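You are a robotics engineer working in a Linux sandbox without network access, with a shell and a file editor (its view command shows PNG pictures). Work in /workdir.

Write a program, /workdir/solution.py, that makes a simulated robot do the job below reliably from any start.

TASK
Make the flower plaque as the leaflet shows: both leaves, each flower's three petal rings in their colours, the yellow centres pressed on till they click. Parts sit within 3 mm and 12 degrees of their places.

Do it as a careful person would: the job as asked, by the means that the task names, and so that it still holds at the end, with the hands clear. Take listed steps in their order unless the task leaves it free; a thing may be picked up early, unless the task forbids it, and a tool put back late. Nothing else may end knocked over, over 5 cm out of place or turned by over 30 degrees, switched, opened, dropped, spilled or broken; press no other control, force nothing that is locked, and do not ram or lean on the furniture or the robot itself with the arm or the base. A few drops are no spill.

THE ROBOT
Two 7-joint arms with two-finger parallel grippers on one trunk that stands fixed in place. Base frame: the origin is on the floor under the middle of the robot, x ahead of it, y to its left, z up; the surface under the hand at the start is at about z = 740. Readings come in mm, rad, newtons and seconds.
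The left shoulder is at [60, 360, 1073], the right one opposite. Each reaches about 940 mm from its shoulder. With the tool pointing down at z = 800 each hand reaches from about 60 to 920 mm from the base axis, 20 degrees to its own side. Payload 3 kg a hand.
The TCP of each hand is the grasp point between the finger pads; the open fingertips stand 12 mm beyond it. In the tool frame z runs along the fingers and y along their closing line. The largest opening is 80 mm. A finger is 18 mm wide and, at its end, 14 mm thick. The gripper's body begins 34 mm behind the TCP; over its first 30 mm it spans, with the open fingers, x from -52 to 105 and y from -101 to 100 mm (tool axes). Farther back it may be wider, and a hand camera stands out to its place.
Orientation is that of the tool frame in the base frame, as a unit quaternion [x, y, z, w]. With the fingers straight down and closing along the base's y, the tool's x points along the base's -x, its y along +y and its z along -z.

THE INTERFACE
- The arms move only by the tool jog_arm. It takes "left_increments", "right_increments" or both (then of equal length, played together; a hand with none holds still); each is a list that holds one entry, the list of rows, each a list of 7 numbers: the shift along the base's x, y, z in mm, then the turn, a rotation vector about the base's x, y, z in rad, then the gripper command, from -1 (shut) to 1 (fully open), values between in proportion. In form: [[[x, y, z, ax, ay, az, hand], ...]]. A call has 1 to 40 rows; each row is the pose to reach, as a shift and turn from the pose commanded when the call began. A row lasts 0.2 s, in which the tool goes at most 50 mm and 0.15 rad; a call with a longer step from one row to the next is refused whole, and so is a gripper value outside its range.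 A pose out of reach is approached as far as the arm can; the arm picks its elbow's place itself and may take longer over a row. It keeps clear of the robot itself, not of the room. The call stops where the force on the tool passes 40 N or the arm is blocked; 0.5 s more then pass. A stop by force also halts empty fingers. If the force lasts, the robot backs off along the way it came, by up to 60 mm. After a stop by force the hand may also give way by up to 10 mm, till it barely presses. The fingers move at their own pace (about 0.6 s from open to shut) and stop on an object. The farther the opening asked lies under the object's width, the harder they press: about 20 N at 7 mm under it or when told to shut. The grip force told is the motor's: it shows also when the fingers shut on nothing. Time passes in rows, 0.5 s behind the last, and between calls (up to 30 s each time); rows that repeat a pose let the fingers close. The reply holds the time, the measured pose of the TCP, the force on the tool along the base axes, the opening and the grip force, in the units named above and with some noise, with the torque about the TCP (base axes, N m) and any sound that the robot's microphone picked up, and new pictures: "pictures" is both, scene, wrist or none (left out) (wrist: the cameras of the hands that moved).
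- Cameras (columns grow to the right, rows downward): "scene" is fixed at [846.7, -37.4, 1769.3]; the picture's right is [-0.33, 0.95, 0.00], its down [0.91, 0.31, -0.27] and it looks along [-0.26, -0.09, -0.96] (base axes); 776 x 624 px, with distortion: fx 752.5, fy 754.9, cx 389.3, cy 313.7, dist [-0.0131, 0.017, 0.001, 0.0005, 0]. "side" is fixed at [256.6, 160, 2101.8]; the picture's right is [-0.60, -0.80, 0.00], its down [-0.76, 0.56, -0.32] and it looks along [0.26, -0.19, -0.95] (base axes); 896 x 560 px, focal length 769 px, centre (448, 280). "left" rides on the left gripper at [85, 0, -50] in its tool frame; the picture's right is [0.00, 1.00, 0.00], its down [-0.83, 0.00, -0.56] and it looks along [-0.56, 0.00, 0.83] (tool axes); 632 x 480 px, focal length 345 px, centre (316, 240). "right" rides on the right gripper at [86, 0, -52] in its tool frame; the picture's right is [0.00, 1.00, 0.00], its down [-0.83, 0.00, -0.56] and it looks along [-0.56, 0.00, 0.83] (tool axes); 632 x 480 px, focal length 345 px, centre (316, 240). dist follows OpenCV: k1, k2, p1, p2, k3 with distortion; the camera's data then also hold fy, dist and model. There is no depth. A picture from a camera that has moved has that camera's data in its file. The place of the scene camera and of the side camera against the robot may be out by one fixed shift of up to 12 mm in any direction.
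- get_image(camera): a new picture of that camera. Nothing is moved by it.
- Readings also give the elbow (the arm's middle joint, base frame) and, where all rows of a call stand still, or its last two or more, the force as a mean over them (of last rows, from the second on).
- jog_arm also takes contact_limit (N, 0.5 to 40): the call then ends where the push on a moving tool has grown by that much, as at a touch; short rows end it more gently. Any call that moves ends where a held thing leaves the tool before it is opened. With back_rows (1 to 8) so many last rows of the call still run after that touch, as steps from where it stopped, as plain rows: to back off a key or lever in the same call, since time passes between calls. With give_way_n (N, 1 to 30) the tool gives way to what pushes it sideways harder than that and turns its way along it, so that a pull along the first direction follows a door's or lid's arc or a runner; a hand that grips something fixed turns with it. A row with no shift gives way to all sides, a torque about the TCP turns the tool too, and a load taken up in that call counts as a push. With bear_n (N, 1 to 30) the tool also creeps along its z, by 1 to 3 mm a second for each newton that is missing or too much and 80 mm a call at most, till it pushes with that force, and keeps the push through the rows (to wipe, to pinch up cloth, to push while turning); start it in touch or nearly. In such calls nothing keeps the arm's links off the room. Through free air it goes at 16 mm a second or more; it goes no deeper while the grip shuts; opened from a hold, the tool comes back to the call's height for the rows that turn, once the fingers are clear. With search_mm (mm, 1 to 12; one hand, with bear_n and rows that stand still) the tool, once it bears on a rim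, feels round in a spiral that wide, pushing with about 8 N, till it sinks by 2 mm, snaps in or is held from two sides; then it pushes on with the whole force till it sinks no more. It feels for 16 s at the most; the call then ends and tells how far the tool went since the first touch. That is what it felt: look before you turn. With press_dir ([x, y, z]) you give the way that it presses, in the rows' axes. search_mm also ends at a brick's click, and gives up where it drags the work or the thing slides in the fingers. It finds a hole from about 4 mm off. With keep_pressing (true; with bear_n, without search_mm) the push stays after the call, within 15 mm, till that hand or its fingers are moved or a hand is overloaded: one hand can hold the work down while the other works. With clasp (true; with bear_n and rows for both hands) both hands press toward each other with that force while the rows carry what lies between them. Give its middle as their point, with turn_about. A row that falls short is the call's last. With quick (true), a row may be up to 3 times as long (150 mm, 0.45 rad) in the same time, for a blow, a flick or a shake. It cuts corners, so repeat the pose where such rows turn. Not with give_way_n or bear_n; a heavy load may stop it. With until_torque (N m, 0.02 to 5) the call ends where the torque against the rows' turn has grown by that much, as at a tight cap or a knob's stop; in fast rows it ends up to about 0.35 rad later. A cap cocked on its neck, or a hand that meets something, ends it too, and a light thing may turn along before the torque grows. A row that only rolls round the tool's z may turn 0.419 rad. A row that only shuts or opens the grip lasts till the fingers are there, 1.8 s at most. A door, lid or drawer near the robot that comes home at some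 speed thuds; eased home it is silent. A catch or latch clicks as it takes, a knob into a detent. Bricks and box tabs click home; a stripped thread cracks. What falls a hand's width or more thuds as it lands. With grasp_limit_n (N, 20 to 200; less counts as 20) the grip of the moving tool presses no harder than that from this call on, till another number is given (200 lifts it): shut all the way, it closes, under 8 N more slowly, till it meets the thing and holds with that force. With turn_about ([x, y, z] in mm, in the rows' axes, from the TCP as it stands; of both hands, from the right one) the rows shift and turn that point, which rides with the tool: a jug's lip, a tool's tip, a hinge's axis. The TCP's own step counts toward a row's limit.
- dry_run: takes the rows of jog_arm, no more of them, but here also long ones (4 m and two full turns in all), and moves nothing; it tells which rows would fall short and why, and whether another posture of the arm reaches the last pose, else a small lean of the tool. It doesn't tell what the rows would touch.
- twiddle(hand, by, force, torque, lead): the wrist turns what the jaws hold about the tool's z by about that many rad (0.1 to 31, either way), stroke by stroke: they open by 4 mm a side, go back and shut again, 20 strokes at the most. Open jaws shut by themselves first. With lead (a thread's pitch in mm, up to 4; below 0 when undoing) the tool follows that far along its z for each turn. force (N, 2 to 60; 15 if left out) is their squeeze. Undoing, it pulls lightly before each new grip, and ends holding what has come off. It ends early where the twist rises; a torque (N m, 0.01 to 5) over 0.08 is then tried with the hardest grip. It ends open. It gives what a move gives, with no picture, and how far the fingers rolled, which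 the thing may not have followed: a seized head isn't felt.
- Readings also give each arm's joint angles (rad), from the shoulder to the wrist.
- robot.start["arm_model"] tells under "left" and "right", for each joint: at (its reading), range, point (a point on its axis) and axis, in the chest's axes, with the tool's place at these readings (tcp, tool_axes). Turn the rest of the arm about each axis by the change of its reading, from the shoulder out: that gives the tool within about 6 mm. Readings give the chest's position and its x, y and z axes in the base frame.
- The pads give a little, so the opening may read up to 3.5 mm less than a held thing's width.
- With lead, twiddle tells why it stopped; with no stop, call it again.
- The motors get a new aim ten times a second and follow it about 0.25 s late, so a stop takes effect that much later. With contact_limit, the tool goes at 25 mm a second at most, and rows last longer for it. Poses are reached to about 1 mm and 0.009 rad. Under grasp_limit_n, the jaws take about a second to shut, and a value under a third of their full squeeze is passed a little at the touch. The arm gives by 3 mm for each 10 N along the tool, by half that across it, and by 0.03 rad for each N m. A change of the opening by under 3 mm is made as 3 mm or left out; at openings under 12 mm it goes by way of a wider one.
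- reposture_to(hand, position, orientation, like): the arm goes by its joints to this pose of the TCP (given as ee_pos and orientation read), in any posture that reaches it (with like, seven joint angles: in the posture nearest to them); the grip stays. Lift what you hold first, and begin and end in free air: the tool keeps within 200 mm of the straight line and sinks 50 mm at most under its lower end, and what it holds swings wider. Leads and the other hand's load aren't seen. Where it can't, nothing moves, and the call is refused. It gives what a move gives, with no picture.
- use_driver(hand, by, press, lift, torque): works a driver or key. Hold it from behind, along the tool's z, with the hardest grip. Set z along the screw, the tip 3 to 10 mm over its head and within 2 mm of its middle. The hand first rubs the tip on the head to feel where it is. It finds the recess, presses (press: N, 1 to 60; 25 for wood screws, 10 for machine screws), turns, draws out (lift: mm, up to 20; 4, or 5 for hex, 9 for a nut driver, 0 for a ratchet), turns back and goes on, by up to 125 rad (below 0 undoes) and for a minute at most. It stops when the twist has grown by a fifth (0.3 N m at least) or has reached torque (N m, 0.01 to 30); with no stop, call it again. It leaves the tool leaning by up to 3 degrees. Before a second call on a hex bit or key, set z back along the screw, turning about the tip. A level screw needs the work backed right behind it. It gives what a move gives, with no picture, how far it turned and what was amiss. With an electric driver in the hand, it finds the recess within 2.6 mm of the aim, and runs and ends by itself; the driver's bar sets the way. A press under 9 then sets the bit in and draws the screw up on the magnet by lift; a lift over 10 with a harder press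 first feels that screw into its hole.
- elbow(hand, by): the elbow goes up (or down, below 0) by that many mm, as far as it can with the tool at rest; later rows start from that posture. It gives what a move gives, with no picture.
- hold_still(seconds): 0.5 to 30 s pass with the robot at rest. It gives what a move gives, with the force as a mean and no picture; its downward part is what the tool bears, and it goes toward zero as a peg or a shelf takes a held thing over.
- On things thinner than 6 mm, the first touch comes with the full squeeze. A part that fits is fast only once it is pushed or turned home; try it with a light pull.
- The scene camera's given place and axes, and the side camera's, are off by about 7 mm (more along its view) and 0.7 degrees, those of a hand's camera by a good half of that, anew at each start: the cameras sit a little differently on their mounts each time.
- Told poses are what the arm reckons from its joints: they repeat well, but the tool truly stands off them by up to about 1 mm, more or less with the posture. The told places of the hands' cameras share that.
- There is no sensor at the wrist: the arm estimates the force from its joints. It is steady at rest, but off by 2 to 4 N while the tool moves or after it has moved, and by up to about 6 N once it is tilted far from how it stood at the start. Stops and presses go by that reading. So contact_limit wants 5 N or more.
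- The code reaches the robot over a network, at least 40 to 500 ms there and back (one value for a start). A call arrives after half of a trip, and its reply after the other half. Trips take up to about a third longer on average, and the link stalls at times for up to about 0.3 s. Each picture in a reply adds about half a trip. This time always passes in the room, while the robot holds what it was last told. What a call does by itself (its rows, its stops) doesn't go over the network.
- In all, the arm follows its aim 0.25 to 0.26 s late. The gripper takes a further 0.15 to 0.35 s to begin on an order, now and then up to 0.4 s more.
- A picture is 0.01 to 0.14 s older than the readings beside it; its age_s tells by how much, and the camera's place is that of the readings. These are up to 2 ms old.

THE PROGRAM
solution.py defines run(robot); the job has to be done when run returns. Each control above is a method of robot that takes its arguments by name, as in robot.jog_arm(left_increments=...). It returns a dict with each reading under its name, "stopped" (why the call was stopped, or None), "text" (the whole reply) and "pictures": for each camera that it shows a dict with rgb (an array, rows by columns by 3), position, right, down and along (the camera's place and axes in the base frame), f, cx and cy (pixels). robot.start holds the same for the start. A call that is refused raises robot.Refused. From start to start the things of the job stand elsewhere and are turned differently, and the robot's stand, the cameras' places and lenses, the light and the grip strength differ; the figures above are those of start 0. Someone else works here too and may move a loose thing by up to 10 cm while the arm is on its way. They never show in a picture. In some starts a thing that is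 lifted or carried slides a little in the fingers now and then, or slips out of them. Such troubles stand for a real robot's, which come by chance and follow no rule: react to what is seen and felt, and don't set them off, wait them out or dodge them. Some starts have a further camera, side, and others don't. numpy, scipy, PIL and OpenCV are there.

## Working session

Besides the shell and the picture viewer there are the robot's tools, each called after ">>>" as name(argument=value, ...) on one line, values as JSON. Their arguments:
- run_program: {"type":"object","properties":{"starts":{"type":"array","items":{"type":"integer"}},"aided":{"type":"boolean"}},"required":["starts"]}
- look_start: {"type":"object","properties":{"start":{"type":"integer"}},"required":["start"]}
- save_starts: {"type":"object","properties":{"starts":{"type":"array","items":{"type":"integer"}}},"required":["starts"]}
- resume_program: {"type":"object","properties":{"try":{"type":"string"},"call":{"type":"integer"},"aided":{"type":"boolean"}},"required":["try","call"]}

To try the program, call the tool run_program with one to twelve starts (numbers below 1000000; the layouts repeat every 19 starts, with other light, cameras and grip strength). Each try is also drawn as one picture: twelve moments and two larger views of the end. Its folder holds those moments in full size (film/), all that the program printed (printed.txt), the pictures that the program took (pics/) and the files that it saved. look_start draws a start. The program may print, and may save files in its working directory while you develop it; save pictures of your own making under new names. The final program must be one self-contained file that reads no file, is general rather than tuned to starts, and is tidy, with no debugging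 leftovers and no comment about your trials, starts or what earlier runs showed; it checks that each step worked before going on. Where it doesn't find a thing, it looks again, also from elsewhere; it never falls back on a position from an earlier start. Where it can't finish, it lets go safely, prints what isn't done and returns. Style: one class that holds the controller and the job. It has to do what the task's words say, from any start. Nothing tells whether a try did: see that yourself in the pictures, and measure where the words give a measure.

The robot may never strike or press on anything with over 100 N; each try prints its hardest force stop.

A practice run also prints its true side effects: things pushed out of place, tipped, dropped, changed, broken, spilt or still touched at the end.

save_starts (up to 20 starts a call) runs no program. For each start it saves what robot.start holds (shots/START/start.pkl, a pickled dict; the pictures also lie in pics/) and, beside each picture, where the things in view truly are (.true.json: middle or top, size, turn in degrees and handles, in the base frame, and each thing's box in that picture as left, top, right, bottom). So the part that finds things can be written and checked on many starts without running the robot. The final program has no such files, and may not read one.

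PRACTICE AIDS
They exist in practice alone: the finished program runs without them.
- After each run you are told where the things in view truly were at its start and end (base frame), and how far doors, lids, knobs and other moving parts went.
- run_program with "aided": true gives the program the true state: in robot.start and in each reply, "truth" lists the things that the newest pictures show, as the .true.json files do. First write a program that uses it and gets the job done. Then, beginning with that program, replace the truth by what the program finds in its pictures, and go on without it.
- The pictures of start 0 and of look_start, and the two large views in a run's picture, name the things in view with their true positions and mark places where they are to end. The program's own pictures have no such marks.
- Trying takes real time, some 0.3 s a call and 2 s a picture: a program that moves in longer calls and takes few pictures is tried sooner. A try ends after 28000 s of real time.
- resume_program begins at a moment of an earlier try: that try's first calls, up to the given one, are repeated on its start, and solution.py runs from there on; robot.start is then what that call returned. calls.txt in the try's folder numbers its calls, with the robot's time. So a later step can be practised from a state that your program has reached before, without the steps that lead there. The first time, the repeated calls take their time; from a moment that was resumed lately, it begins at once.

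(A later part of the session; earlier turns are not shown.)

```bash
cd /workdir/dev; sed -n 1,420p src/p5.py
```

```text
# ---------------------------------------------------------------------------------------------- the job
class PlaqueMaker:
    """Drives both arms and holds what is known of the work. A setback raises RuntimeError.

    The right hand puts every part in place. A part that it cannot reach, or cannot hold squarely where it
    lies, is first set down level on a free spot of the board.
    """

    def __init__(self, robot):
        self.robot = robot
        self.reply = robot.start
        self.aim = {hand: self.tool(hand) for hand in HANDS}
        self.jaws = {hand: 80.0 for hand in HANDS}
        self.mount = {hand: self.told_mount(hand) for hand in HANDS}
        self.white = {hand: np.ones(3) for hand in HANDS}
        self.working = None
        self.clicks = 0
        self.board = None
        self.plaque = None
        self.steps = leaflet_steps()
        self.done = []
        self.doubts = []
        self.loose = []
        self.last_place = None
        self.held = None
        self.failed_grasps = []

    # ---- moving
    def tool(self, hand):
        return frame(self.reply[f'{hand}_ee_pos'], Rotation.from_quat(self.reply[f'{hand}_orientation']).as_matrix())

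    def move(self, hand, *stops, pace=45, rest=1, picture=False, **limits):
        """Goes through the stops in straight lines. Returns why the robot stopped early, or None."""
        stops = [self.aim[hand], *stops]
        poses = [pose for start, end in zip(stops, stops[1:]) for pose in glide(hand, start, end, pace)]
        poses += [stops[-1]] * rest
        grip = float(np.clip(self.jaws[hand] / 40 - 1, -1, 1))
        while poses:
            poses = glide(hand, self.aim[hand], poses[0], 48) + poses[1:]
            rows = [difference(pose, self.aim[hand]).tolist() + [grip] for pose in poses[:40]]
            rows = list(takewhile(lambda row: norm(row[3:6]) < 2.9, rows))
            goal, poses = poses[len(rows) - 1], poses[len(rows):]
            pictures = 'wrist' if picture and not poses else 'none'
            self.reply = self.robot.jog_arm(**{f'{hand}_increments': [rows]}, pictures=pictures, **limits)
            self.clicks += any(line.startswith('heard') and ('snap' in line or 'click' in line)
                               for line in self.reply['text'].splitlines())
            miss = difference(self.tool(hand), goal)
            short = norm(miss[:3]) > 3 or norm(miss[3:]) > 0.03
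            self.aim[hand] = nudged(goal, miss * (1 if short or self.reply['stopped'] else 0.25))
            if self.reply['stopped']:
                return self.reply['stopped']
        return None

    def go(self, hand, *stops, **options):
        """A move on which nothing is to be touched or lost."""
        stopped = self.move(hand, *stops, **options)
        if stopped:
            raise RuntimeError(f'the {hand} arm was stopped on its way: {stopped}')

    def set_jaws(self, hand, opening):
        self.jaws[hand] = opening
        for _ in range(3):
            if not self.move(hand, rest=4):
                break

    def raise_elbow(self, hand):
        """The elbow wanders sideways as the wrist turns to and fro; this brings it back on top."""
        if abs(self.reply[f'{hand}_joint angles'][2]) > 0.5:
            self.reply = self.robot.elbow(hand=hand, by=300)

    def travel(self, hand, goal, picture=False):
        """Goes up, across at a height that clears everything, and down to the goal."""
        if self.working != hand:
            self.park(OTHER[hand])
            self.working = hand
        if not self.held:
            self.raise_elbow(hand)
        first, last = self.aim[hand], goal
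        if self.board is not None:
            heights = cv2.dilate(np.maximum(self.scene(), HEIGHT['centre'] + BOARD_TOP), disc(15))
            for floor in self.board[2, 3] + np.arange(30 if self.held else TRAVEL_HEIGHT, 300, 4):
                first, last = (shifted(end, UP * max(0, floor - end[2, 3])) for end in (first, last))
                if self.headroom(heights, np.array([first] + glide(hand, first, last, 8))) > (7 if self.held else 15):
                    break
        stops = (first, first, last, last) if self.held else (first, last)
        self.go(hand, *stops, goal, pace=22 if self.held else 45, rest=2, picture=picture)

    def headroom(self, heights, tools):
        """How far the hand, and what it holds, stay above the scene at all these poses."""
        if not self.held:
            return self.room(heights, tools, 80).min()
        points = np.r_[hand_points(self.held.width), carry(self.held.pose, hull(self.held.kind))]
        return clearance(heights, inverse(self.board) @ tools, points).min()

    def park(self, hand):
        here = self.aim[hand]
        self.raise_elbow(hand)
        self.move(hand, shifted(here, UP * max(0, 880 - here[2, 3])), frame((420, 500 * SIDE[hand], 1040), tool_axes(0)))

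    def scene(self, without=None):
        """The heights of everything on the table, as far as known, but for one part."""
        things = [carry(part.pose, hull(part.kind)) for part in self.loose if part is not without]
        things += [carry(self.plaque, circle(3, POST_HEIGHT, 8)[0] + (*post, 0)) for post in POSTS]
        things += [carry(self.plaque @ step.place, circle(1.5, PIN_HEIGHT, 8, x)[0])
                   for step in self.steps if step.kind == 'leaf' for x in (-PIN_OFFSET, PIN_OFFSET)]
        return self.built_scene(things, without)

    def built_scene(self, things=(), without=None):
        """The heights of the bare scene with the parts that are in place, and with further point sets."""
        things = [*things, *[carry(self.plaque @ step.place, hull(step.kind)) for step in self.done if step is not without]]
        return scene_with([carry(inverse(self.board), points) for points in things])

    def room(self, heights, tools, jaws):
        return clearance(heights, inverse(self.board) @ tools, hand_points(jaws))

    def wrist_travel(self, hand, tools):
        return np.abs(wrist_turn(hand, tools) - wrist_turn(hand, self.aim[hand]))

    # ---- looking
    def told_mount(self, hand):
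        picture = self.robot.start['pictures'][hand]
        axes = np.c_[picture['right'], picture['down'], picture['along']]
        return inverse(self.tool(hand)) @ frame(picture['position'], Rotation.from_matrix(axes).as_matrix())

    def view(self, hand):
        """What the hand's camera shows now, with the grey of the board made neutral."""
        picture = (self.reply.get('pictures') or {}).get(hand) or self.robot.get_image(camera=hand)['pictures'][hand]
        image, focal, middle = picture['rgb'].astype(np.float32), picture['f'], np.array([picture['cx'], picture['cy']])
        if picture.get('dist') is not None:
            lens, ideal = (np.array([[focal, 0, middle[0]], [0, fy, middle[1]], [0, 0, 1]]) for fy in (picture['fy'], focal))
            image = cv2.undistort(image, lens, np.array(picture['dist']), None, ideal)
        image = cv2.GaussianBlur(image, (0, 0), 0.7) / self.white[hand].astype(np.float32)
        return Record(image=image, focal=focal, middle=middle, hand=hand, jaws=self.reply[f'{hand}_opening'],
                      tool=self.tool(hand), camera=self.tool(hand) @ self.mount[hand])

    def look_from(self, hand, pose):
        self.travel(hand, pose, picture=True)
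        return self.view(hand)

    def viewpoint(self, hand, target, distance, axes, off=28):
        """The tool pose whose camera sees the target from this distance, off degrees from the tool's axis."""
        eye = target - distance * axes @ turn('y', -off) @ UP
        return frame(eye - axes @ self.mount[hand][:3, 3], axes)

    def find_plaque(self):
        for x, y in (470, -170), (470, 60), (470, -400), (330, -170):
            rough = spot_plaque(self.look_from('right', frame((x, y, 1060), tool_axes(0))), 760)
            if rough is not None:
                closer = self.look_from('right', self.viewpoint('right', rough[:3, 3], 250, tool_axes(0)))
                plaque = fit_plaque(closer, rough, rough=True)
                if plaque is not None:
                    self.plaque = levelled(plaque)
                    return
        raise RuntimeError('the plaque is not in sight')

    def calibrate(self, hand, angles, distance, plaque_known):
        """Finds how the camera sits on the hand, and its tint, from views of the plaque at these angles."""
        views, sightings, tints = [], [], []
        for yaw, pitch in angles:
            axes = tool_axes(azimuth(hand, self.plaque[:3, 3]) + yaw, pitch)
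            view = self.look_from(hand, self.viewpoint(hand, self.plaque[:3, 3], distance, axes, 22))
            seen = fit_plaque(view, self.plaque, rough=True)
            if seen is not None:
                views.append(view)
                sightings.append(seen)
                beside = carry(seen, grid(np.arange(-100, 101, 4), [-80, -90, -100], BOARD_TOP))
                tints.append(np.median(sample(view.image, project(view, beside)), (0, 1)))
        if len(views) < (2 if plaque_known else 3):
            raise RuntimeError(f'the {hand} camera does not make out the plaque')
        self.mount[hand], plaque = fit_mount(views, sightings, self.mount[hand], self.plaque, plaque_known)
        self.white[hand] *= np.median(tints / np.mean(tints, 1, keepdims=True), 0)
        if not plaque_known:
            self.board = self.plaque = levelled(plaque)

    def follow_plaque(self, view):
        """Notes where a close view shows the plaque now. Returns whether it showed."""
        plaque = fit_plaque(view, self.plaque)
        if plaque is not None:
            self.plaque = frame((*plaque[:2, 3], self.board[2, 3]), turn('z', heading(plaque)))
            apart = difference(self.plaque, self.board)
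            self.board = nudged(self.board, apart - np.clip(apart, -PLAQUE_PLAY, PLAQUE_PLAY))
        return plaque is not None

    def survey_poses(self, wide=False):
        """Hands and poses from which the cameras look down on the whole board, or on the table round it too."""
        rows = [(-135, 0, 10, (300, 100, -100, -300)), (150, 165, 5, (-300, -100, 100, 300))]
        if wide:
            rows = [(v, yaw, 15, range(420, -421, -140)) for v, yaw in ((-260, 0), (-60, 70), (110, 110))]
        poses = []
        for v, yaw, pitch, us in rows:
            for eye in carry(self.board, [(u, v, 235) for u in us]):
                hand = 'left' if eye[1] > -20 else 'right'
                axes = tool_axes(-SIDE[hand] * yaw, pitch)
                pose = frame(eye - axes @ self.mount[hand][:3, 3], axes)
                while spare_reach(hand, pose) < 10 and pose[0, 3] > 400:
                    pose = shifted(pose, (-10, 0, 0))
                poses.append((hand, pose))
        return sorted(poses, key=lambda each: each[0] != self.working)

    def notice(self, view, near=None):
        """Enters the loose parts that a view shows, all of them or those near a place, and returns them."""
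        box = ((0, -70), (480, 250)) if near is None else (carry(inverse(self.board), near)[:2], (110, 110))
        known = [carry(self.plaque @ step.place, circle(HUB_RADIUS, HUB_HEIGHT, 8)[0] if step.colour else hull(step.kind))
                 for step in self.done]
        parts = []
        for part in find_parts(view, self.board, box, self.built_scene(), known):
            u, v, _ = carry(inverse(self.board), part.pose[:3, 3])
            if v > EASEL_FOOT and abs(u) < 300 or not self.wanted(part):
                continue
            parts.append(part)
            rivals = [other for other in self.loose if norm(middle_of(other) - middle_of(part)) < 13]
            if all(trust(part) > trust(other) for other in rivals):
                self.forget(*rivals)
                self.loose.append(part)
        return parts

    def wanted(self, part):
        """How many parts like this one are still to be put in place."""
        return sum(alike(part, step) for step in self.steps[len(self.done):])

    def forget(self, *parts):
        self.loose = [part for part in self.loose if all(part is not other for other in parts)]

    def close_view(self, part, earlier):
        """A new close view of a part, from a side that shows it well and differs from the earlier views."""
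        target, heights, choices = middle_of(part), self.scene(), []
        facing = UP if part.kind == 'centre' else part.pose[:3, 2] * np.sign(part.pose[2, 2])
        for hand in HANDS:
            tools = np.array([self.viewpoint(hand, target, 150, tool_axes(yaw, pitch))
                              for yaw in range(0, 360, 20) for pitch in (-15, 0, 15, 30)])
            sights = unit((tools @ self.mount[hand])[:, :3, 3] - target)
            costs = np.abs(np.degrees(np.arccos(sights @ facing)) - (40 if earlier and facing is UP else 22)) / 10
            costs += self.wrist_travel(hand, tools) / 100 + 2 * (hand == 'left') + 2 * (hand != self.working)
            for view in earlier:
                apart = np.degrees(np.arccos(np.clip(sights @ unit(view.camera[:3, 3] - target), -1, 1)))
                costs += np.maximum(0, 48 - apart) / 4
            costs[(spare_reach(hand, tools) < 12) | (self.room(heights, tools, 80) < 15)] = np.inf
            choices.append((costs.min(), hand, tools[costs.argmin()]))
        cost, hand, tool = min(choices, key=lambda choice: choice[0])
        if np.isinf(cost):
            raise RuntimeError('no camera can get near it')
        self.jaws[hand] = 80
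        return self.look_from(hand, tool)

    def inspect(self, part):
        """Measures a loose part from close by. Returns it, or None where it is no longer there."""
        self.forget(part)
        views, sightings, best = [], [], None
        while not best and len(views) < (3 if sightings and (part.kind == 'centre' or len(sightings) < 2) else 2):
            views.append(self.close_view(part, views))
            there = [other for other in self.notice(views[-1], middle_of(part))
                     if alike(other, part) and norm(middle_of(other) - middle_of(part)) < 20]
            if there:
                part = max(there, key=trust)
                sightings.append(part)
                best = self.settled(part)
        if not sightings:
            return None
        best = best or fit_jointly(sightings, views)
        best.colour = part.colour
        self.forget(*[other for other in self.loose
                      if norm(middle_of(other) - middle_of(best)) < 13 or best.colour and alike(other, best)])
        self.loose.append(best)
        return best

    def settled(self, part):
        """The part fitted anew as resting level on what is under it, or None where it does not."""
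        local = inverse(self.board) @ part.pose
        around = height_at(bare_scene(), carry(local, hull('leaf') if part.kind == 'leaf' else circle(12, 0, 8)[0]))
        under = around.max()
        if tilt(local) > 4 or abs(local[2, 3] - under) > 4 or part.kind != 'leaf' and around.min() < under:
            return None
        pixel = project(part.views[-1], middle_of(part))
        middle = on_level(part.views[-1], pixel, self.board[2, 3] + under + HEIGHT[part.kind] / 2)
        pose = frame(middle - UP * HEIGHT[part.kind] / 2, turn('z', heading(part.pose)))
        level = fit_part(part.kind, part.views[-1:], pose, resting(0.05, 0.1), reaches=(1.2, 0.8, 0.6, 0.5))
        return level if level.match > max(0.55, part.match - 0.12) else None

    def locate(self, step):
        """Finds and measures the part for a step. Where one of its sort is missing, the table is searched anew."""
        if norm((self.last_place - carry(self.plaque, step.place[:3, 3]))[:2]) < 25:
            part = self.examine(step, self.look_at_plaque(step.place[:3, 3]))
            if part.match > 0.6:
                self.forget(*[other for other in self.loose if norm((middle_of(other) - middle_of(part))[:2]) < 25])
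                self.loose.append(part)
                return part
        searches = self.survey_poses()
        searches.sort(key=lambda each: norm((each[1] @ self.mount[each[0]])[:2, 3] - self.last_place[:2]))
        searches += self.survey_poses(wide=True)
        for _ in range(60):
            known = [part for part in self.loose if alike(part, step)]
            if searches and len(known) < self.wanted(step):
                hand, pose = searches.pop(0)
                self.jaws[hand] = 80
                self.notice(self.look_from(hand, pose))
            elif known:
                part = self.inspect(max(known, key=lambda each: trust(each) if each.colour else
                                        -norm(middle_of(each) - self.last_place)))
                if part:
                    return part
        raise LookupError('it is nowhere to be seen')

    def look_at_plaque(self, point):
        poses = [self.viewpoint('right', carry(self.plaque, point), 150, tool_axes(0, pitch), 22) for pitch in (15, 5, -5)]
        self.jaws['right'] = 80
        return self.look_from('right', max(poses, key=lambda pose: min(spare_reach('right', pose), 15)))

    # ---- picking up and setting down
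    def seated_tools(self, step, in_hand):
        """The tool poses that have a held part in its place, one for each turn of it that looks the same."""
        turns = np.array([frame(axes=turn('z', yaw)) for yaw in range(0, 360, step.period)])
        if step.kind == 'leaf':
            unrolled = spin(rotvec_between(in_hand[:3, 2], unit(in_hand[:3, 2] * (1, 0, 1))))
            in_hand = frame(in_hand[:3, 3], unrolled @ in_hand[:3, :3])
        return self.plaque @ step.place @ turns @ inverse(in_hand)

    def plan_grasp(self, part, step):
        """The best hand, tool pose and opening to take a part with, and whether it can go straight to its place.

        Returns None where there is no room or reach for any grasp.
        """
        heights, best = self.scene(without=part), Record(cost=np.inf)
        for (width, ways, faults), play in product(grips_from_above(part), (7, 4, 2)):
            tools, jaws = part.pose @ ways, width + 2 + 2 * play
            square, room = self.fit_to_place(step, width, ways, heights), self.room(heights, tools, jaws)
            for hand in HANDS:
                spare = np.minimum(spare_reach(hand, tools), spare_reach(hand, tools @ STAND_OFF))
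                direct = square & (hand == 'right')
                costs = faults + 2.5 * np.maximum(0, 3 - room) + (7 - play) ** 2 / 9 + (180 - tilt(tools)) / 40 + 2 * ~direct
                costs += np.maximum(0, 25 - spare) / 20 + self.wrist_travel(hand, tools) / 200 + (hand != self.working)
                for failed in self.failed_grasps:
                    costs += 2 * (np.abs(tools - failed)[:, :3] < (0.2, 0.2, 0.2, 8)).all((1, 2))
                costs[(spare < 3) | (room < 0.7)] = np.inf
                k = costs.argmin()
                if costs[k] < best.cost:
                    best = Record(cost=costs[k], hand=hand, way=ways[k], width=width, jaws=jaws, direct=direct[k], room=room[k])
        return best if np.isfinite(best.cost) else None

    def fit_to_place(self, step, width, ways, heights):
        """Which of these ways to hold a part let the right hand put it in its place."""
        if step.kind != 'leaf':
            return (tilt(ways) > 170) & (ways[:, 2, 3] > FINGERTIP + HEIGHT[step.kind] - (5.5 if step.colour else 8.5))
        seated = np.array([self.seated_tools(step, inverse(way))[0] for way in ways])
        roomy = (spare_reach('right', seated) > 2) & (self.room(heights, seated, width + 9) > -1.7)
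        return roomy & (tilt(ways) > 174) & (width == WIDTH['leaf'])

    def pick(self, part, grasp):
        hand, kind = grasp.hand, part.kind
        self.failed_grasps.append(part.pose @ grasp.way)
        self.jaws[hand] = grasp.jaws
        view = self.look_from(hand, part.pose @ grasp.way @ STAND_OFF)
        if norm(difference(view.tool, part.pose @ grasp.way @ STAND_OFF) * (1, 1, 1, 80, 80, 80)) > 5:
            raise RuntimeError('the arm falls short of it')
        firmness = stiffness(2, 2, 0.05, 0.1, 0.1, 3) if len(part.views) == 1 else stiffness(*[0.15] * 3, *[0.5] * 3)
        now = fit_part(kind, [view], part.pose, firmness, reaches=(1.8, 1.2, 0.8, 0.5))
        if now.match < 0.28 or norm(middle_of(now) - middle_of(part)) > 2.5:
            raise RuntimeError('it is no longer where it was')
        tool = now.pose @ grasp.way
        feel_for_ground = kind == 'leaf' and grasp.room < 1.5
        self.move(hand, tool @ frame((0, 0, -26)), pace=25, rest=0)
        self.move(hand, shifted(tool, -6 * UP * feel_for_ground), pace=3, contact_limit=6)
        if norm(self.tool(hand)[:3, 3] - tool[:3, 3]) > 2 + 2 * feel_for_ground:
            raise RuntimeError('the fingers do not get down to it')
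        self.set_jaws(hand, grasp.width - SQUEEZE[kind])
        in_hand = inverse(self.tool(hand)) @ now.pose
        in_hand[1, 3] -= carry(in_hand, (0, 0, HEIGHT[kind] / 2))[1]
        self.forget(part)
        self.held = Record(hand=hand, kind=kind, colour=part.colour, pose=in_hand, width=grasp.width)
        self.check_hold()
        self.move(hand, shifted(self.aim[hand], 25 * UP), pace=10, rest=0)
        self.check_hold()
        self.failed_grasps.pop()

    def drag(self, part):
        """Slides a part that cannot be taken where it lies into the open, with shut fingers bearing on it."""
        heights, choices = self.scene(without=part), []
        start = middle_of(part) + UP * (HEIGHT[part.kind] / 2 + FINGERTIP)
        for shift, free in slides(heights, Record(kind=part.kind, pose=inverse(self.board) @ part.pose)):
            paths = np.array([[frame(start + self.board[:3, :3] @ shift * k, tool_axes(yaw)) for k in np.linspace(0, 1, 5)]
                              for yaw in range(0, 360, 30)])
            costs = 3 * np.maximum(0, 1 - self.room(heights, paths, 0)).mean(1)
            costs += norm(shift) / 20 if free else 18 - norm(shift) / 10
            for hand in HANDS:
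                total = np.where(spare_reach(hand, paths).min(1) > 10, costs + (hand != self.working), np.inf)
                choices.append((total.min(), hand, paths[total.argmin()]))
        cost, hand, tools = min(choices, key=lambda choice: choice[0], default=(np.inf, None, None))
        if np.isinf(cost):
            raise RuntimeError('there is no room or reach to take it')
        self.jaws[hand] = 0
        self.travel(hand, shifted(tools[0], 20 * UP))
        self.move(hand, shifted(tools[0], -8 * UP), pace=3, contact_limit=5)
        self.move(hand, shifted(self.aim[hand], (tools[-1] - tools[0])[:3, 3] * (1.4, 1.4, 0)), pace=3, bear_n=4)
        part.pose = shifted(part.pose, (self.tool(hand) - tools[0])[:3, 3] * (1, 1, 0))
        self.last_place = middle_of(part)
        self.move(hand, shifted(self.aim[hand], 40 * UP), pace=10)

    def turn_over(self):
        """Passes the held part, which is upside down, to the other hand, which takes it from the opposite side."""
        held, giver, taker = self.held, self.held.hand, OTHER[self.held.hand]
        meeting = {hand: frame((600, 0, self.board[2, 3] + 150), turn('x', -90 * SIDE[hand]) @ tool_axes(45)) for hand in HANDS}
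        leaf = held.kind == 'leaf'
        in_hand = held.pose @ shifted(OVER, UP * HEIGHT['leaf']) if leaf else held.pose
        ways = square_grips(held.kind, 90 if leaf else 60)
        offers = [meeting[taker] @ inverse(in_hand @ way) for way in ways]
        k = np.argmin([norm(difference(offer, meeting[giver])[3:]) for offer in offers])
        width = 2 * RADIUS['leaf'] if leaf and k % 2 else WIDTH[held.kind]
        taken = Record(hand=taker, kind=held.kind, colour=held.colour, pose=inverse(ways[k]), width=width)
        self.go(giver, shifted(self.aim[giver], UP * (offers[k] - self.aim[giver])[2, 3]), offers[k], pace=22, rest=2)
        take = self.tool(giver) @ in_hand @ ways[k]
        self.jaws[taker] = width + 16
        try:
            self.go(taker, take @ frame((0, 0, -150)), take @ frame((0, 0, -20)))
            self.go(taker, take, pace=4, rest=2, contact_limit=10)
            self.set_jaws(taker, width - SQUEEZE[held.kind])
            self.check_hold(taken)
            self.held, self.working = taken, taker
        finally:
            idle = OTHER[self.working]
            self.set_jaws(idle, self.reply[f'{idle}_opening'] + 14)
            self.move(idle, self.aim[idle] @ frame((0, 0, -20)), pace=6, rest=0)
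```

```bash
cd /workdir/dev; sed -n 420,700p src/p5.py
```

```text
            self.move(idle, self.aim[idle] @ frame((0, 0, -20)), pace=6, rest=0)
            self.move(idle, self.aim[idle] @ frame((0, 0, -130)), rest=0)
            self.park(idle)

    def holding(self, held):
        return held and self.reply[f'{held.hand}_opening'] > max(held.width - SQUEEZE[held.kind] + 1.2, 8)

    def check_hold(self, held=None):
        if not self.holding(held or self.held):
            raise RuntimeError('it is not between the fingers')

    def measure_hold(self, view):
        """Finds in the hand's own picture how the part sits in the fingers now."""
        held = self.held
        self.check_hold()
        expected = view.tool @ held.pose
        axes = np.kron(np.eye(2), view.tool[:3, :3])
        firm, slack = (axes @ stiffness(*spreads) @ axes.T for spreads in ((0.4, 0.3, 0.3, 1.5, 1, 3), (5, 0.3, 5, 3, 15, 10)))
        fit = fit_part(held.kind, [view], expected, firm, reaches=(1.2, 0.8, 0.6, 0.5))
        starts = [nudged(expected, axes @ (x, 0, z, 0, np.radians(pitch), 0))
                  for x, z, pitch in product((-4, 0, 4), (-3, 0, 3, 6), (-14, 0, 14))]
        slid = max((fit_part(held.kind, [view], start, slack, expected) for start in starts), key=lambda each: each.match)
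        self.note = fit, slid  # DEV
        if slid.match > fit.match + 0.1:
            fit = slid
        if fit.match < 0.3:
            raise RuntimeError('it does not show in the fingers as it should')
        held.pose = inverse(view.tool) @ fit.pose

    def free_spots(self, heights):
        """Where the held part may be set down: spots, what speaks against each, and the turns that it may have there."""
        held = self.held
        if held.kind == 'leaf':
            rests = [carry(self.board, (*rest, RAIL_TOP)) for rest in LEAF_RESTS
                     if height_at(heights, grid(range(-36, 37, 2), range(-36, 37, 2)) + (*rest, 0)).max() <= RAIL_TOP]
            rests = [rest for rest in rests if spare_reach(held.hand, frame(rest, tool_axes(0))) > 12]
            if rests:
                return np.array(rests), np.zeros(len(rests)), (0, 180)
        spots = grid(np.arange(-290, 291, 10), np.arange(-110, 131, 10), BOARD_TOP).reshape(-1, 3)
        free = height_at(cv2.distanceTransform(np.uint8(heights == BOARD_TOP), cv2.DIST_L2, 5), spots) - RADIUS[held.kind]
        spots = carry(self.board, spots)
        spare = spare_reach('right', np.array([frame(spot, tool_axes(0)) for spot in spots]))
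        costs = norm(spots - self.aim[held.hand][:3, 3]) / 100 + np.maximum(0, 25 - free) / 3 + np.maximum(0, 60 - spare) / 15
        costs += np.maximum(0, 70 - free) / 15 * (held.kind == 'centre' and tilt(held.pose) < 150)
        order = [k for k in np.argsort(costs) if free[k] > 4 and spare[k] > 15][:60]
        return spots[order], costs[order], range(0, 360, 20)

    def plan_set_down(self):
        """The tool pose that sets the held part down as level as may be, where the right hand can take it."""
        held, heights = self.held, self.scene()
        spots, costs, yaws = self.free_spots(heights)
        upright = rotvec_between(held.pose[:3, 2], -UP)
        choices = []
        for share, yaw in product(np.linspace(1, 0, 19), yaws if len(spots) else ()):
            axes = tool_axes(0) @ spin(share * upright)
            axes = turn('z', heading(self.board) + yaw - heading(axes @ held.pose[:3, :3])) @ axes
            part = axes @ held.pose[:3]
            lowest = carry(frame(part[:, 3], part[:, :3]), hull(held.kind))[:, 2].min()
            tools = np.tile(frame(axes=axes), (len(spots), 1, 1))
            tools[:, :3, 3] = spots - part[:, 3] * (1, 1, 0) + UP * (0.7 - lowest)
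            lift = np.maximum(0, 1.2 - self.room(heights, tools, held.width + 12))
            tools[:, 2, 3] += lift
            slope = tilt(part) if held.kind == 'centre' else out_of_level(part)
            unsettled = slope / 4 if slope < 34 or held.kind != 'centre' else 15 + abs(slope - 90) / 4
            total = costs + lift + unsettled + (180 - tilt(axes)) / 12 + self.wrist_travel(held.hand, tools) / 200
            total += 3 * (held.kind == 'leaf' and yaw != 180)
            total[(spare_reach(held.hand, tools) < 5) | (tilt(axes) < 132)] = np.inf
            choices.append((total.min(), tools[total.argmin()]))
        cost, tool = min(choices, key=lambda choice: choice[0], default=(np.inf, None))
        if np.isinf(cost):
            raise RuntimeError('there is no free spot to set it down')
        return tool

    def set_down(self):
        hand, tool = self.held.hand, self.plan_set_down()
        self.travel(hand, shifted(tool, 25 * UP))
        self.check_hold()
        self.move(hand, tool, pace=3, contact_limit=6)
        self.release()

    def release(self, picture=False):
        """Opens the fingers a little and draws the hand away. The part is noted as lying below them."""
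        held, hand = self.held, self.held.hand
        pose = levelled(self.tool(hand) @ held.pose)
        pose[2, 3] = self.board[2, 3] + height_at(self.built_scene(), carry(inverse(self.board), pose[:3, 3]))
        self.loose.append(Record(kind=held.kind, colour=held.colour, pose=pose, match=2, views=[]))
        self.last_place = pose[:3, 3]
        self.set_jaws(hand, self.reply[f'{hand}_opening'] + 9)
        self.held = None
        self.move(hand, shifted(self.aim[hand], 12 * UP), pace=6, rest=0)
        self.move(hand, shifted(self.aim[hand], 40 * UP), rest=2, picture=picture)

    # ---- putting a part in its place
    def insert(self, step):
        """Lowers the held part over its post or pins, and returns the tool pose that has it fully seated."""
        heights, jaws = self.scene(), WIDTH[step.kind] + 9
        tools = self.seated_tools(step, self.held.pose)
        costs = np.maximum(0, 1 - self.room(heights, tools, jaws)) + self.wrist_travel('right', tools) / 100
        costs += np.abs(wrist_turn('right', tools)) / 200 + np.maximum(0, 20 - spare_reach('right', tools))
        k = costs.argmin()
        hover = shifted(tools[k], UP * max(step.peg + 6, 20))
        view = self.look_from('right', hover)
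        for x, y in AIMS:
            self.measure_hold(view)
            if not self.follow_plaque(view):
                self.set_down()
                self.find_plaque()
                raise RuntimeError('the plaque was not where it had been')
            seated = self.seated_tools(step, self.held.pose)[k]
            gap = max(0 if step.kind == 'centre' else 0.8, 0.6 - self.room(heights, seated, jaws))
            if tilt(seated) < 160 or gap > min(step.peg - 1.5, 6) or spare_reach('right', seated) < 0:
                raise RuntimeError('it sits askew in the fingers')
            seated = seated @ frame((x, y, 0))
            self.move('right', shifted(seated, UP * (step.peg + 3)), pace=12, rest=2)
            for limit in 5, 8:
                stopped = self.move('right', shifted(seated, UP * gap), pace=1.6, contact_limit=limit)
                left = self.tool('right')[2, 3] - seated[2, 3]
                if not stopped or left < gap + 2 or abs(left - step.peg) < 2:
                    break
            self.check_hold()
            print(f'  left {left:.1f} gap {gap:.1f} aim {x} {y}')  # DEV
            if left < min(gap + 3.5, step.peg - 1.4):
                return seated
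            self.move('right', shifted(self.aim['right'], 4 * UP), shifted(seated, UP * (step.peg + 8)), pace=8, rest=2, picture=True)
            view = self.view('right')
        raise RuntimeError('it does not go on')

    def press_home(self, seated, clicks):
        """Presses a flower centre down till it clicks: first as it is held, then with shut fingers from above."""
        for limit in 11, 16:
            if self.clicks == clicks:
                self.move('right', shifted(seated, -UP * (2 + 0.3 * limit)), pace=0.7, contact_limit=limit)
        self.move('right', shifted(self.aim['right'], UP * max(0, 0.3 * self.reply['right_ft_force'][2])), pace=2)
        if self.clicks > clicks:
            return self.release(picture=True)
        top = carry(seated @ self.held.pose, (0, 0, HEIGHT['centre']))
        touch = frame(top + FINGERTIP * UP, tool_axes(heading(seated[:3, :3] @ FINGERS_DOWN)))
        self.release()
        self.set_jaws('right', 0)
        self.move('right', shifted(touch, 8 * UP))
        for limit in 18, 26, 34:
            if self.clicks == clicks:
                self.move('right', shifted(touch, -UP * (2 + 0.3 * limit)), pace=0.8, contact_limit=limit)
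        self.move('right', shifted(touch, 10 * UP), pace=6, rest=0)
        self.jaws['right'] = 40
        self.move('right', shifted(touch, 45 * UP), rest=2, picture=True)

    def examine(self, step, view):
        """Fits a step's part at its place."""
        self.follow_plaque(view)
        place = self.plaque @ step.place
        yaws = (0, -12, 12, -24, 24) if step.colour else (0,)
        fit = max((fit_part(step.kind, [view], place @ frame((0, 0, z), turn('z', yaw)), stiffness(0.5, 0.5, 3, 4, 4, 15),
                            reaches=(1.8, 1.2, 0.8, 0.5)) for yaw in yaws for z in (0, 3.5)), key=lambda each: each.match)
        fit.colour = step.colour
        return fit

    def sits_well(self, step, part, distance=2.2, angle=7, match=0.45):
        """Whether a part, as it was fitted, lies in a step's place."""
        off = inverse(self.plaque @ step.place) @ part.pose
        turned = 0 if step.kind == 'centre' else abs(wrap(heading(off), step.period))
        return part.match > match and norm(off[:3, 3]) < distance and max(turned, tilt(off)) < angle

    def place(self, step):
        """Puts the held part in its place. Returns whether it sits well."""
        clicks = self.clicks
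        seated = self.insert(step)
        if step.kind == 'centre':
            self.press_home(seated, clicks)
            if self.clicks > clicks:
                return True
        else:
            self.release(picture=True)
        well = self.sits_well(step, self.examine(step, self.view('right')))
        if well and step.kind == 'centre':
            self.doubts.append(f'{step.name} did not click')
        return well

    def add(self, step):
        """Does one step of the leaflet, trying anew after each setback."""
        self.last_place, self.failed_grasps = RIGHT_SHOULDER, []
        for _ in range(20):
            try:
                part = self.locate(step)
                self.last_place = middle_of(part)
                if step.kind != 'centre' and not face_down(part) and self.sits_well(step, part):
                    self.forget(part)
                    break
                grasp = self.plan_grasp(part, step)
                if grasp is None:
                    self.drag(part)
                    continue
                self.pick(part, grasp)
                if face_down(part):
                    self.turn_over()
                if face_down(part) or not grasp.direct:
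                    self.set_down()
                elif self.place(step):
                    self.forget(*[other for other in self.loose if not other.views])
                    break
            except RuntimeError as setback:
                print(f'{step.name}: {setback}')
                self.free_hand()
        else:
            raise RuntimeError('it failed time after time')
        self.done.append(step)

    def free_hand(self):
        """After a setback: sets down what is still held, and lifts the hand clear."""
        try:
            if self.holding(self.held):
                self.set_down()
        except RuntimeError as setback:
            print(f'while setting it down: {setback}')
        if self.held:
            self.release()
        elif self.working:
            self.move(self.working, self.aim[self.working] @ frame((0, 0, -30)), pace=15)

    def straighten(self, step, part):
        """Takes a ring that sits turned on its post by the rim, and turns it to the leaflet's angle."""
        place, jaws = self.plaque @ step.place, WIDTH[step.kind] + 9
        angles = np.linspace(wrap(heading(inverse(place) @ part.pose), step.period), 0, 8)
        paths = np.array([place @ frame(axes=turn('z', angle)) @ square_grips(step.kind, step.period) for angle in angles])
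        lifts = np.maximum(0, 0.6 - self.room(self.scene(without=step), paths, jaws).min(0))
        costs = lifts + self.wrist_travel('right', paths[0]) / 100 + np.maximum(0, 20 - spare_reach('right', paths).min(0))
        path = [shifted(tool, UP * min(lifts[costs.argmin()], 2.5)) for tool in paths[:, costs.argmin()]]
        self.jaws['right'] = jaws
        self.travel('right', shifted(path[0], 30 * UP))
        if not self.move('right', path[0], pace=4, rest=2, contact_limit=7):
            self.set_jaws('right', WIDTH[step.kind] - 4)
            self.move('right', *path[1:], rest=2)
            self.set_jaws('right', jaws)
        self.move('right', shifted(self.aim['right'], 35 * UP), pace=8)

    def look_over(self):
        """Each step that is done, with its part as the camera shows it on the plaque."""
        views = [self.look_at_plaque((*post, 10)) for post in POSTS]
        return [(step, self.examine(step, views[norm(step.place[:2, 3] - POSTS).argmin()])) for step in self.done]

    def true_up(self):
        """Looks the plaque over and turns back any ring that was knocked round. Returns the steps that are still amiss."""
        seen = self.look_over()
        for _ in range(9):
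            turned = [(step, part) for step, part in seen if step.colour and
                      self.sits_well(step, part, 3, 31, 0.3) and not self.sits_well(step, part, 3, 7, 0.3)]
            if not turned:
                break
            self.straighten(*turned[0])
            seen = self.look_over()
        return [step for step, part in seen if not self.sits_well(step, part, 3, 12, 0.3)]

    def make(self):
        try:
            self.find_plaque()
            self.calibrate('right', [(-20, 0), (-20, -25), (-80, -12), (70, -12), (160, 18), (160, -5)], 230, False)
            self.calibrate('left', [(0, -12), (0, -28), (50, -20), (-50, -20)], 280, True)
            for hand, pose in self.survey_poses():
                self.notice(self.look_from(hand, pose))
            for step in self.steps:
                if step.name == 'centre 1':
                    self.true_up()
                self.add(step)
            self.doubts += [f'{step.name} is not as the leaflet shows' for step in self.true_up()]
            print('Not done: ' + '; '.join(self.doubts) if self.doubts else 'The plaque is made.')
        except (RuntimeError, LookupError, self.robot.Refused) as reason:
            print(f'Stopped: {reason}. Not done:', ', '.join(step.name for step in self.steps[len(self.done):]))
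            self.free_hand()
        if self.working:
            self.park(self.working)


def run(robot):
    PlaqueMaker(robot).make()
```

```bash
cd /workdir/dev; cat t7.py; cat mk.sh; cat none.py; cat wrap.py; cat ev.sh; cat ed.py; cat tl.sh; grep -n "def leaf_grips" -A14 src_011/p4.py; grep -n "leaf" src_011/p4.py | head -30
```

```text
from ld import *
from lib import *
import time
def fake(s):
    d,T=shot(s)
    j=PlaqueMaker(Record(start=d)); pl=[t for t in T if 'plaque' in t['name']][0]['centre']
    j.board=j.plaque=frame((pl[0],pl[1],760),turn('z',-90)); j.working='right'
    for t in T:
        n=t['name'].split()
        if 'plaque' in n or 'board' in n: continue
        kind='leaf' if 'leaf' in n else 'centre' if 'centre' in n else n[0]; c=np.array(t['centre'],float)
        R=turn('z',t['yaw'])
        if t['tilt']>3:
            loc=carry(inverse(j.plaque),c)[:2]-BOARD_MIDDLE; o=np.abs(loc)-BOARD_HALF
            out=np.zeros(3); out[o.argmax()]=np.sign(loc[o.argmax()]); out=j.plaque[:3,:3]@out
            if kind=='centre': out=turn('z',t['yaw'])[:,0]
            R=spin(np.cross(UP,out)*np.radians(t['tilt']))@R
        P=frame(c-R[:,2]*HEIGHT[kind]/2,R)
        if t['tilt']<=3: P[2,3]=t['foot_top_z'][0]
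        j.loose.append(Record(kind=kind,colour=n[1] if kind in RINGS else None,pose=P,match=1,views=[]))
    return j
if __name__=='__main__':
    j=fake(0); leaf=[p for p in j.loose if p.kind=='leaf'][1]; print(carry(inverse(j.board),leaf.pose[:3,3]))
    for name,P in dict(between=frame((55,100,-12),turn('z',90)),channel=frame((20,70,-12)),lean=frame((20,68,-6),turn('x',-25)),nearpost=frame((0,1,0)),onpin=frame((20,-30,2),turn('y',5)),rest=frame((55,105,-4))).items():
        leaf.pose=j.board@P; t0=time.time()
        g=j.plan_grasp(leaf,j.steps[0])
        print(name,g and (g.cost,g.direct,g.room),[np.round(s).tolist() for s in slides(j.scene(without=leaf),Record(kind='leaf',pose=P))][:5],time.time()-t0)
#!/bin/sh
cd /workdir/dev; cat src/p1.py src/p2.py src/p3.py src/p4.py src/p5.py > full.py; grep -v '# DEV' full.py > lib.py
[ -n "$1" ] && cat full.py wrap.py $@ > ../solution.py
true



# ======================= development wrapper =======================
import pickle, time, traceback, inspect, builtins
np.set_printoptions(precision=2, suppress=True, linewidth=200)
LOG = open('log.txt', 'w')
JOB = []


def print(*a):
    j = JOB[0] if JOB else None
    builtins.print(f"[{j.reply['t']:.0f}s c{len(j.robot.log)} v{j.n}]" if j else '', *a, file=LOG, flush=True)


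class Spy:
    def __init__(s, robot):
        s.r = robot; s.start = robot.start; s.Refused = robot.Refused; s.log = []; s.now = robot.start.get('truth')

    def __getattr__(s, name):
        def call(**kw):
            r = getattr(s.r, name)(**kw)
            s.now = r.get('truth') or s.now
            s.log.append((name, {k: v for k, v in kw.items() if 'incr' not in k}, {k: v for k, v in r.items() if k not in ('pictures',)}))
            extra = [l for l in r['text'].split('\n') if l.startswith('heard') or 'short' in l]
            h = 'left' if 'left_increments' in kw else 'right'
            if name == 'elbow':
                h = kw['hand']; b = s.log[-2][2]
                print('    elbow', h, np.round(b[h + '_joint angles'][2], 2), '->', np.round(r[h + '_joint angles'][2], 2), 'dt %.1f' % (r['t'] - b['t']), 'moved', np.array(r[h + '_ee_pos']) - b[h + '_ee_pos'], r['text'].split('\n')[0][:80])
            if r['stopped'] or extra: print('    !', (r['stopped'] or '').replace('stopped in ', '').replace('the force on the tool changed by as much as was asked', 'contact').split(';')[0][:90], extra, r.get(h + '_ee_pos'), r.get(h + '_ft_force'), r.get(h + '_opening'))
            return r
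        return call


def desc(p):
    return f"{p.kind} {p.colour} {middle_of(p)} yaw {heading(p.pose):.1f} tilt {tilt(p.pose):.1f} m {p.match:.2f} nv {len(p.views)}" if p else 'None'


def hdesc(T, ref):
    return f"{difference(T, ref) * [1, 1, 1, 57.3, 57.3, 57.3]}"


class Dev(PlaqueMaker):
    n = 0; tag = ''

    def view(s, hand):
        v = PlaqueMaker.view(s, hand)
        pic = (s.reply.get('pictures') or {}).get(hand)
        who = [f.function for f in inspect.stack()[1:5] if f.function != 'look_from'][0]
        d = dict(vars(v)); d['image'] = None
        d.update(rgb=pic['rgb'] if pic else np.clip(v.image * s.white[hand], 0, 255).astype(np.uint8), white=s.white[hand].copy(), plaque=s.plaque, board=s.board, truth=s.robot.now, who=who, tag=s.tag, t=s.reply['t'], call=len(s.robot.log),
                 held=dict(vars(s.held)) if s.held else None, done=[vars(x) for x in s.done])
        pickle.dump(d, open(f'v{s.n:03d}_{who}.pkl', 'wb')); v.n = s.n; s.n += 1
        return v

    def calibrate(s, hand, *a):
        PlaqueMaker.calibrate(s, hand, *a)
        print('calib', hand, s.mount[hand][:3, 3], s.white[hand], s.plaque[:3, 3], heading(s.plaque))

    def add(s, step):
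        if not s.done:
            for p in s.loose: print('  survey', desc(p))
        s.tag = step.name; print('==', step.name)
        PlaqueMaker.add(s, step)

    def inspect(s, part):
        p = PlaqueMaker.inspect(s, part); print('  inspect', desc(p)); return p

    def plan_grasp(s, part, step):
        g = PlaqueMaker.plan_grasp(s, part, step)
        if g is None: print('  ! no grasp', carry(inverse(s.board), middle_of(part))); return None
        T = part.pose @ g.way
        print(f'  grasp {g.hand} cost {g.cost:.1f} direct {g.direct} room {g.room:.1f} jaws {g.jaws} lean {180 - tilt(T):.0f} rel {180 - tilt(g.way):.0f} wrist {wrist_turn(g.hand, T):.0f} spare {spare_reach(g.hand, T):.0f}')
        return g

    def drag(s, part):
        a = middle_of(part); PlaqueMaker.drag(s, part); print('  ! dragged by', middle_of(part) - a)

    def pick(s, part, step):
        r = PlaqueMaker.pick(s, part, step); h = s.held.hand
        print('  picked', s.reply[h + '_opening'], s.reply[h + '_gripper_force']); return r

    def sits_well(s, step, part, *a):
        w = PlaqueMaker.sits_well(s, step, part, *a); off = inverse(s.plaque @ step.place) @ part.pose
        if (norm(off[:3, 3]) < 8 or a) and (not a or a[1] == 12): print(f'  {step.name} off its place {off[:3, 3]} {wrap(heading(off), step.period):.1f} tilt {tilt(off):.1f} m {part.match:.2f}', '' if w else '! BAD')
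        return w

    def turn_over(s):
        g = s.held.hand; t = s.reply['t']
        PlaqueMaker.turn_over(s); print('  ! turned over', g, s.reply[s.held.hand + '_opening'], 'in', round(s.reply['t'] - t))

    def straighten(s, step, part):
        print('  ! straighten', step.name, round(wrap(heading(inverse(s.plaque @ step.place) @ part.pose), 60), 1), round(part.match, 2))
        PlaqueMaker.straighten(s, step, part)

    def plan_set_down(s):
        T = PlaqueMaker.plan_set_down(s); P = T @ s.held.pose
        print(f'  set down at {P[:3, 3]} tilt {tilt(P):.0f} lean {180 - tilt(T):.0f}'); return T

    def measure_hold(s, view):
        before = s.held.pose
        try: PlaqueMaker.measure_hold(s, view)
        finally:
            if hasattr(s, 'note'):
                print('  hold', *[f'{hdesc(inverse(view.tool) @ f.pose, before)} m {f.match:.2f}' for f in s.note], s.reply['right_opening'])
                del s.note
        pl = fit_plaque(view, s.plaque)
        print('  plaque', None if pl is None else hdesc(pl, s.plaque))
        if s.robot.now:
            P = Record(kind=s.held.kind, pose=view.tool @ s.held.pose); m = middle_of(P)
            t = min(s.robot.now, key=lambda t: norm(np.array(t['centre']) - m))
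            print('  truth-est (tool axes)', (np.array(t['centre']) - m - UP * (760 - s.board[2, 3])) @ view.tool[:3, :3], t.get('tilt'))


def run(robot):
    j = Dev(Spy(robot)); JOB.append(j); t0 = time.time()
    try:
        globals().get('custom', Dev.make)(j)
    except Exception:
        print(traceback.format_exc()); builtins.print(traceback.format_exc())
    builtins.print('steps done', len(j.done), 'real', round(time.time() - t0), 'cpu', round(time.process_time()))
    pickle.dump(j.robot.log, open('calls.pkl', 'wb'))
#!/bin/sh
# notable events of the runs with this prefix
for f in /workdir/runs/$1*/log.txt; do d=$(dirname $f); echo "---- $(basename $d)"; grep -v -e elbow -e survey -e '  plaque' -e calib -e 'heard: snap' -e truth-est -e 'dropped on purpose' $d/log.txt | grep -e '!' -e ': ' -e 'set down' -e 'aim [^0]' -e 'aim 0 [^0]' -e 'made' -e 'Error' $3 | grep -v 'contact \[\]' | sed 's/ (right hand)//;s/  */ /g;s/; the commanded pose.*//' | cut -c1-130 | head -${2:-25}; done
def sub(f,a,b,n=1):
    f='/workdir/dev/'+f
    s=open(f).read(); assert s.count(a)>=1,(f,a); assert n==0 or s.count(a)==n,(f,a,s.count(a)); open(f,'w').write(s.replace(a,b))
#!/bin/sh
# tl.sh RUN 'from pattern' n : compact log after a pattern
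sed -n "/$2/,\$p" /workdir/runs/$1/log.txt | grep -v -e elbow -e survey -e '  plaque' -e truth-est -e 'dropped on purpose' -e 'inspect None' | sed 's/ (right hand)//;s/  */ /g;s/; the commanded pose.*//;s/inspect \([a-z]*\) [A-Za-z]*/\1/;s/direct //;s/^\[[0-9]*s //;s/\] \[.*\] [0-9.]*$/]/' | cut -c1-${4:-115} | head -$3
56:    return np.concatenate([rim(kind)[0][::2], rim(kind)[0][::4] * (1, 1, 0) if kind == 'leaf' else circle(HUB_RADIUS, 0, 12)[0]])
104:    if kind == 'leaf':
135:def leaflet_steps():
136:    """The parts in the leaflet's order, each with its pose on the plaque and the height of what it goes over."""
137:    steps = [Record(name=f'leaf {k + 1}', kind='leaf', colour=None, place=frame((x, y, 0), turn('z', yaw)),
```

```bash
cd /workdir/dev; sed -n 95,118p src_011/p4.py; grep -n "def plan_grasp" -A40 src_011/p5.py; ls /workdir/runs | tail -30; ls /workdir/shots
```

```text
def combinations(*choices):
    return np.array(list(product(*choices)), float).T


@lru_cache
def grips(kind, upright):
    """Ways to hold a part: the tool's poses in the part's frame, and what speaks against each."""
    if kind == 'leaf':
        yaw, roll, depth = combinations((0, 180), (-6, -3, 0, 3, 6), (1, -0.9))
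        poses = grip_poses((-5, 0, 0), yaw, 0, 0 * yaw, depth + np.abs(roll) / 12, roll)
        return poses, np.abs(roll) / 2 + 8 * (depth < 0)
    if kind in RINGS:
        yaw, pitch, offset, depth = combinations(range(0, 360, 10), range(-80, 81, 8), (-6, -3, 0, 3, 6), (2.5, 4, 6, 8))
        askew = np.abs(wrap(yaw, 60))
        wanted = 4 + 5 * np.sin(np.radians(np.abs(pitch))) * (1 - askew / 30)
        faults = askew / 20 + np.abs(pitch) / 30 + np.abs(offset) / 3 + np.maximum(wanted - depth, 0.3 * (depth - wanted))
        return grip_poses((0, 0, HEIGHT[kind] - 0.6), yaw, pitch, offset, depth), faults
    if upright:
        yaw, pitch, offset, depth = combinations(range(0, 360, 15), range(-40, 41, 8), (-4, -2, 0, 2, 4), (1.2, 2.5))
        return grip_poses((0, 0, 9), yaw, pitch, offset, depth), np.abs(pitch) / 20 + np.abs(offset) / 4 + 2.5 - depth
    pitches = [side * pitch for side in (-1, 1) for pitch in range(46, 181, 4)]
    yaw, pitch, offset, depth = combinations(range(0, 360, 5), pitches, (-4, 0, 4), (2.5, 4))
283:    def plan_grasp(self, part, step):
284-        """The best hand, tool pose and opening to take a part with, and whether it can go straight to its place."""
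285-        ways, faults = grips_from_above(part)
286-        if not len(ways):
287-            raise RuntimeError('it lies so that it cannot be taken')
288-        tools = part.pose @ ways
289-        square = (tilt(ways) > 170) & (ways[:, 2, 3] > FINGERTIP + HEIGHT[part.kind] - (8.5 if part.kind == 'centre' else 5.5))
290-        if part.kind == 'leaf':
291-            square = np.array([spare_reach('right', self.seated_tools(step, inverse(way)))[0] > 2 for way in ways])
292-        heights, choices = self.scene(without=part), []
293-        for play in 7, 4:
294-            jaws = WIDTH[part.kind] + 2 + 2 * play
295-            room = self.room(heights, tools, jaws)
296-            for hand in HANDS:
297-                spare = np.minimum(spare_reach(hand, tools), spare_reach(hand, tools @ STAND_OFF))
298-                direct = square & (hand == 'right')
299-                costs = faults + 2.5 * np.maximum(0, 3 - room) + (7 - play) / 3 + (180 - tilt(tools)) / 40 + 2 * ~direct
300-                costs += np.maximum(0, 25 - spare) / 20 + self.wrist_travel(hand, tools) / 200 + (hand != self.working)
301-                for failed in self.failed_grasps:
302-                    costs += 2 * (np.abs(tools - failed)[:, :3] < (0.2, 0.2, 0.2, 8)).all((1, 2))
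303-                costs[(spare < 3) | (room < 0.7)] = np.inf
304-                k = costs.argmin()
305-                choices.append(Record(cost=costs[k], hand=hand, way=ways[k], jaws=jaws, direct=direct[k], room=room[k]))
306-        best = min(choices, key=lambda choice: choice.cost)
307-        if np.isinf(best.cost):
308-            raise RuntimeError('there is no room or reach to take it')
309-        return best
310-
311-    def pick(self, part, step):
312-        """Takes a part up. Returns whether it is held so that it can go straight to its place."""
313-        grasp = self.plan_grasp(part, step)
314-        hand, kind = grasp.hand, part.kind
315-        self.failed_grasps.append(part.pose @ grasp.way)
316-        self.jaws[hand] = grasp.jaws
317-        view = self.look_from(hand, part.pose @ grasp.way @ STAND_OFF)
318-        if norm(difference(view.tool, part.pose @ grasp.way @ STAND_OFF) * (1, 1, 1, 80, 80, 80)) > 5:
319-            raise RuntimeError('the arm falls short of it')
320-        firmness = stiffness(2, 2, 0.05, 0.1, 0.1, 3) if len(part.views) == 1 else stiffness(*[0.15] * 3, *[0.5] * 3)
321-        now = fit_part(kind, [view], part.pose, firmness, reaches=(1.8, 1.2, 0.8, 0.5))
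322-        if now.match < 0.4 or norm(middle_of(now) - middle_of(part)) > 2.5:
323-            raise RuntimeError('it is no longer where it was')
014_start7
014_start8
015_start1
015_start11
015_start12
015_start13
015_start18
015_start7
016_start0
016_start3
016_start8
017_start100
017_start101
017_start102
017_start103
017_start104
017_start105
017_start106
017_start107
017_start108
017_start109
018_start110
018_start111
018_start112
019_start113
019_start114
019_start115
019_start116
019_start117
019_start118
0
1
10
100
1003
1004
101
102
11
12
13
14
15
16
17
18
19
2
20
21
22
3
38
39
4
5
5005
5006
57
6
7
77777
8
9
```

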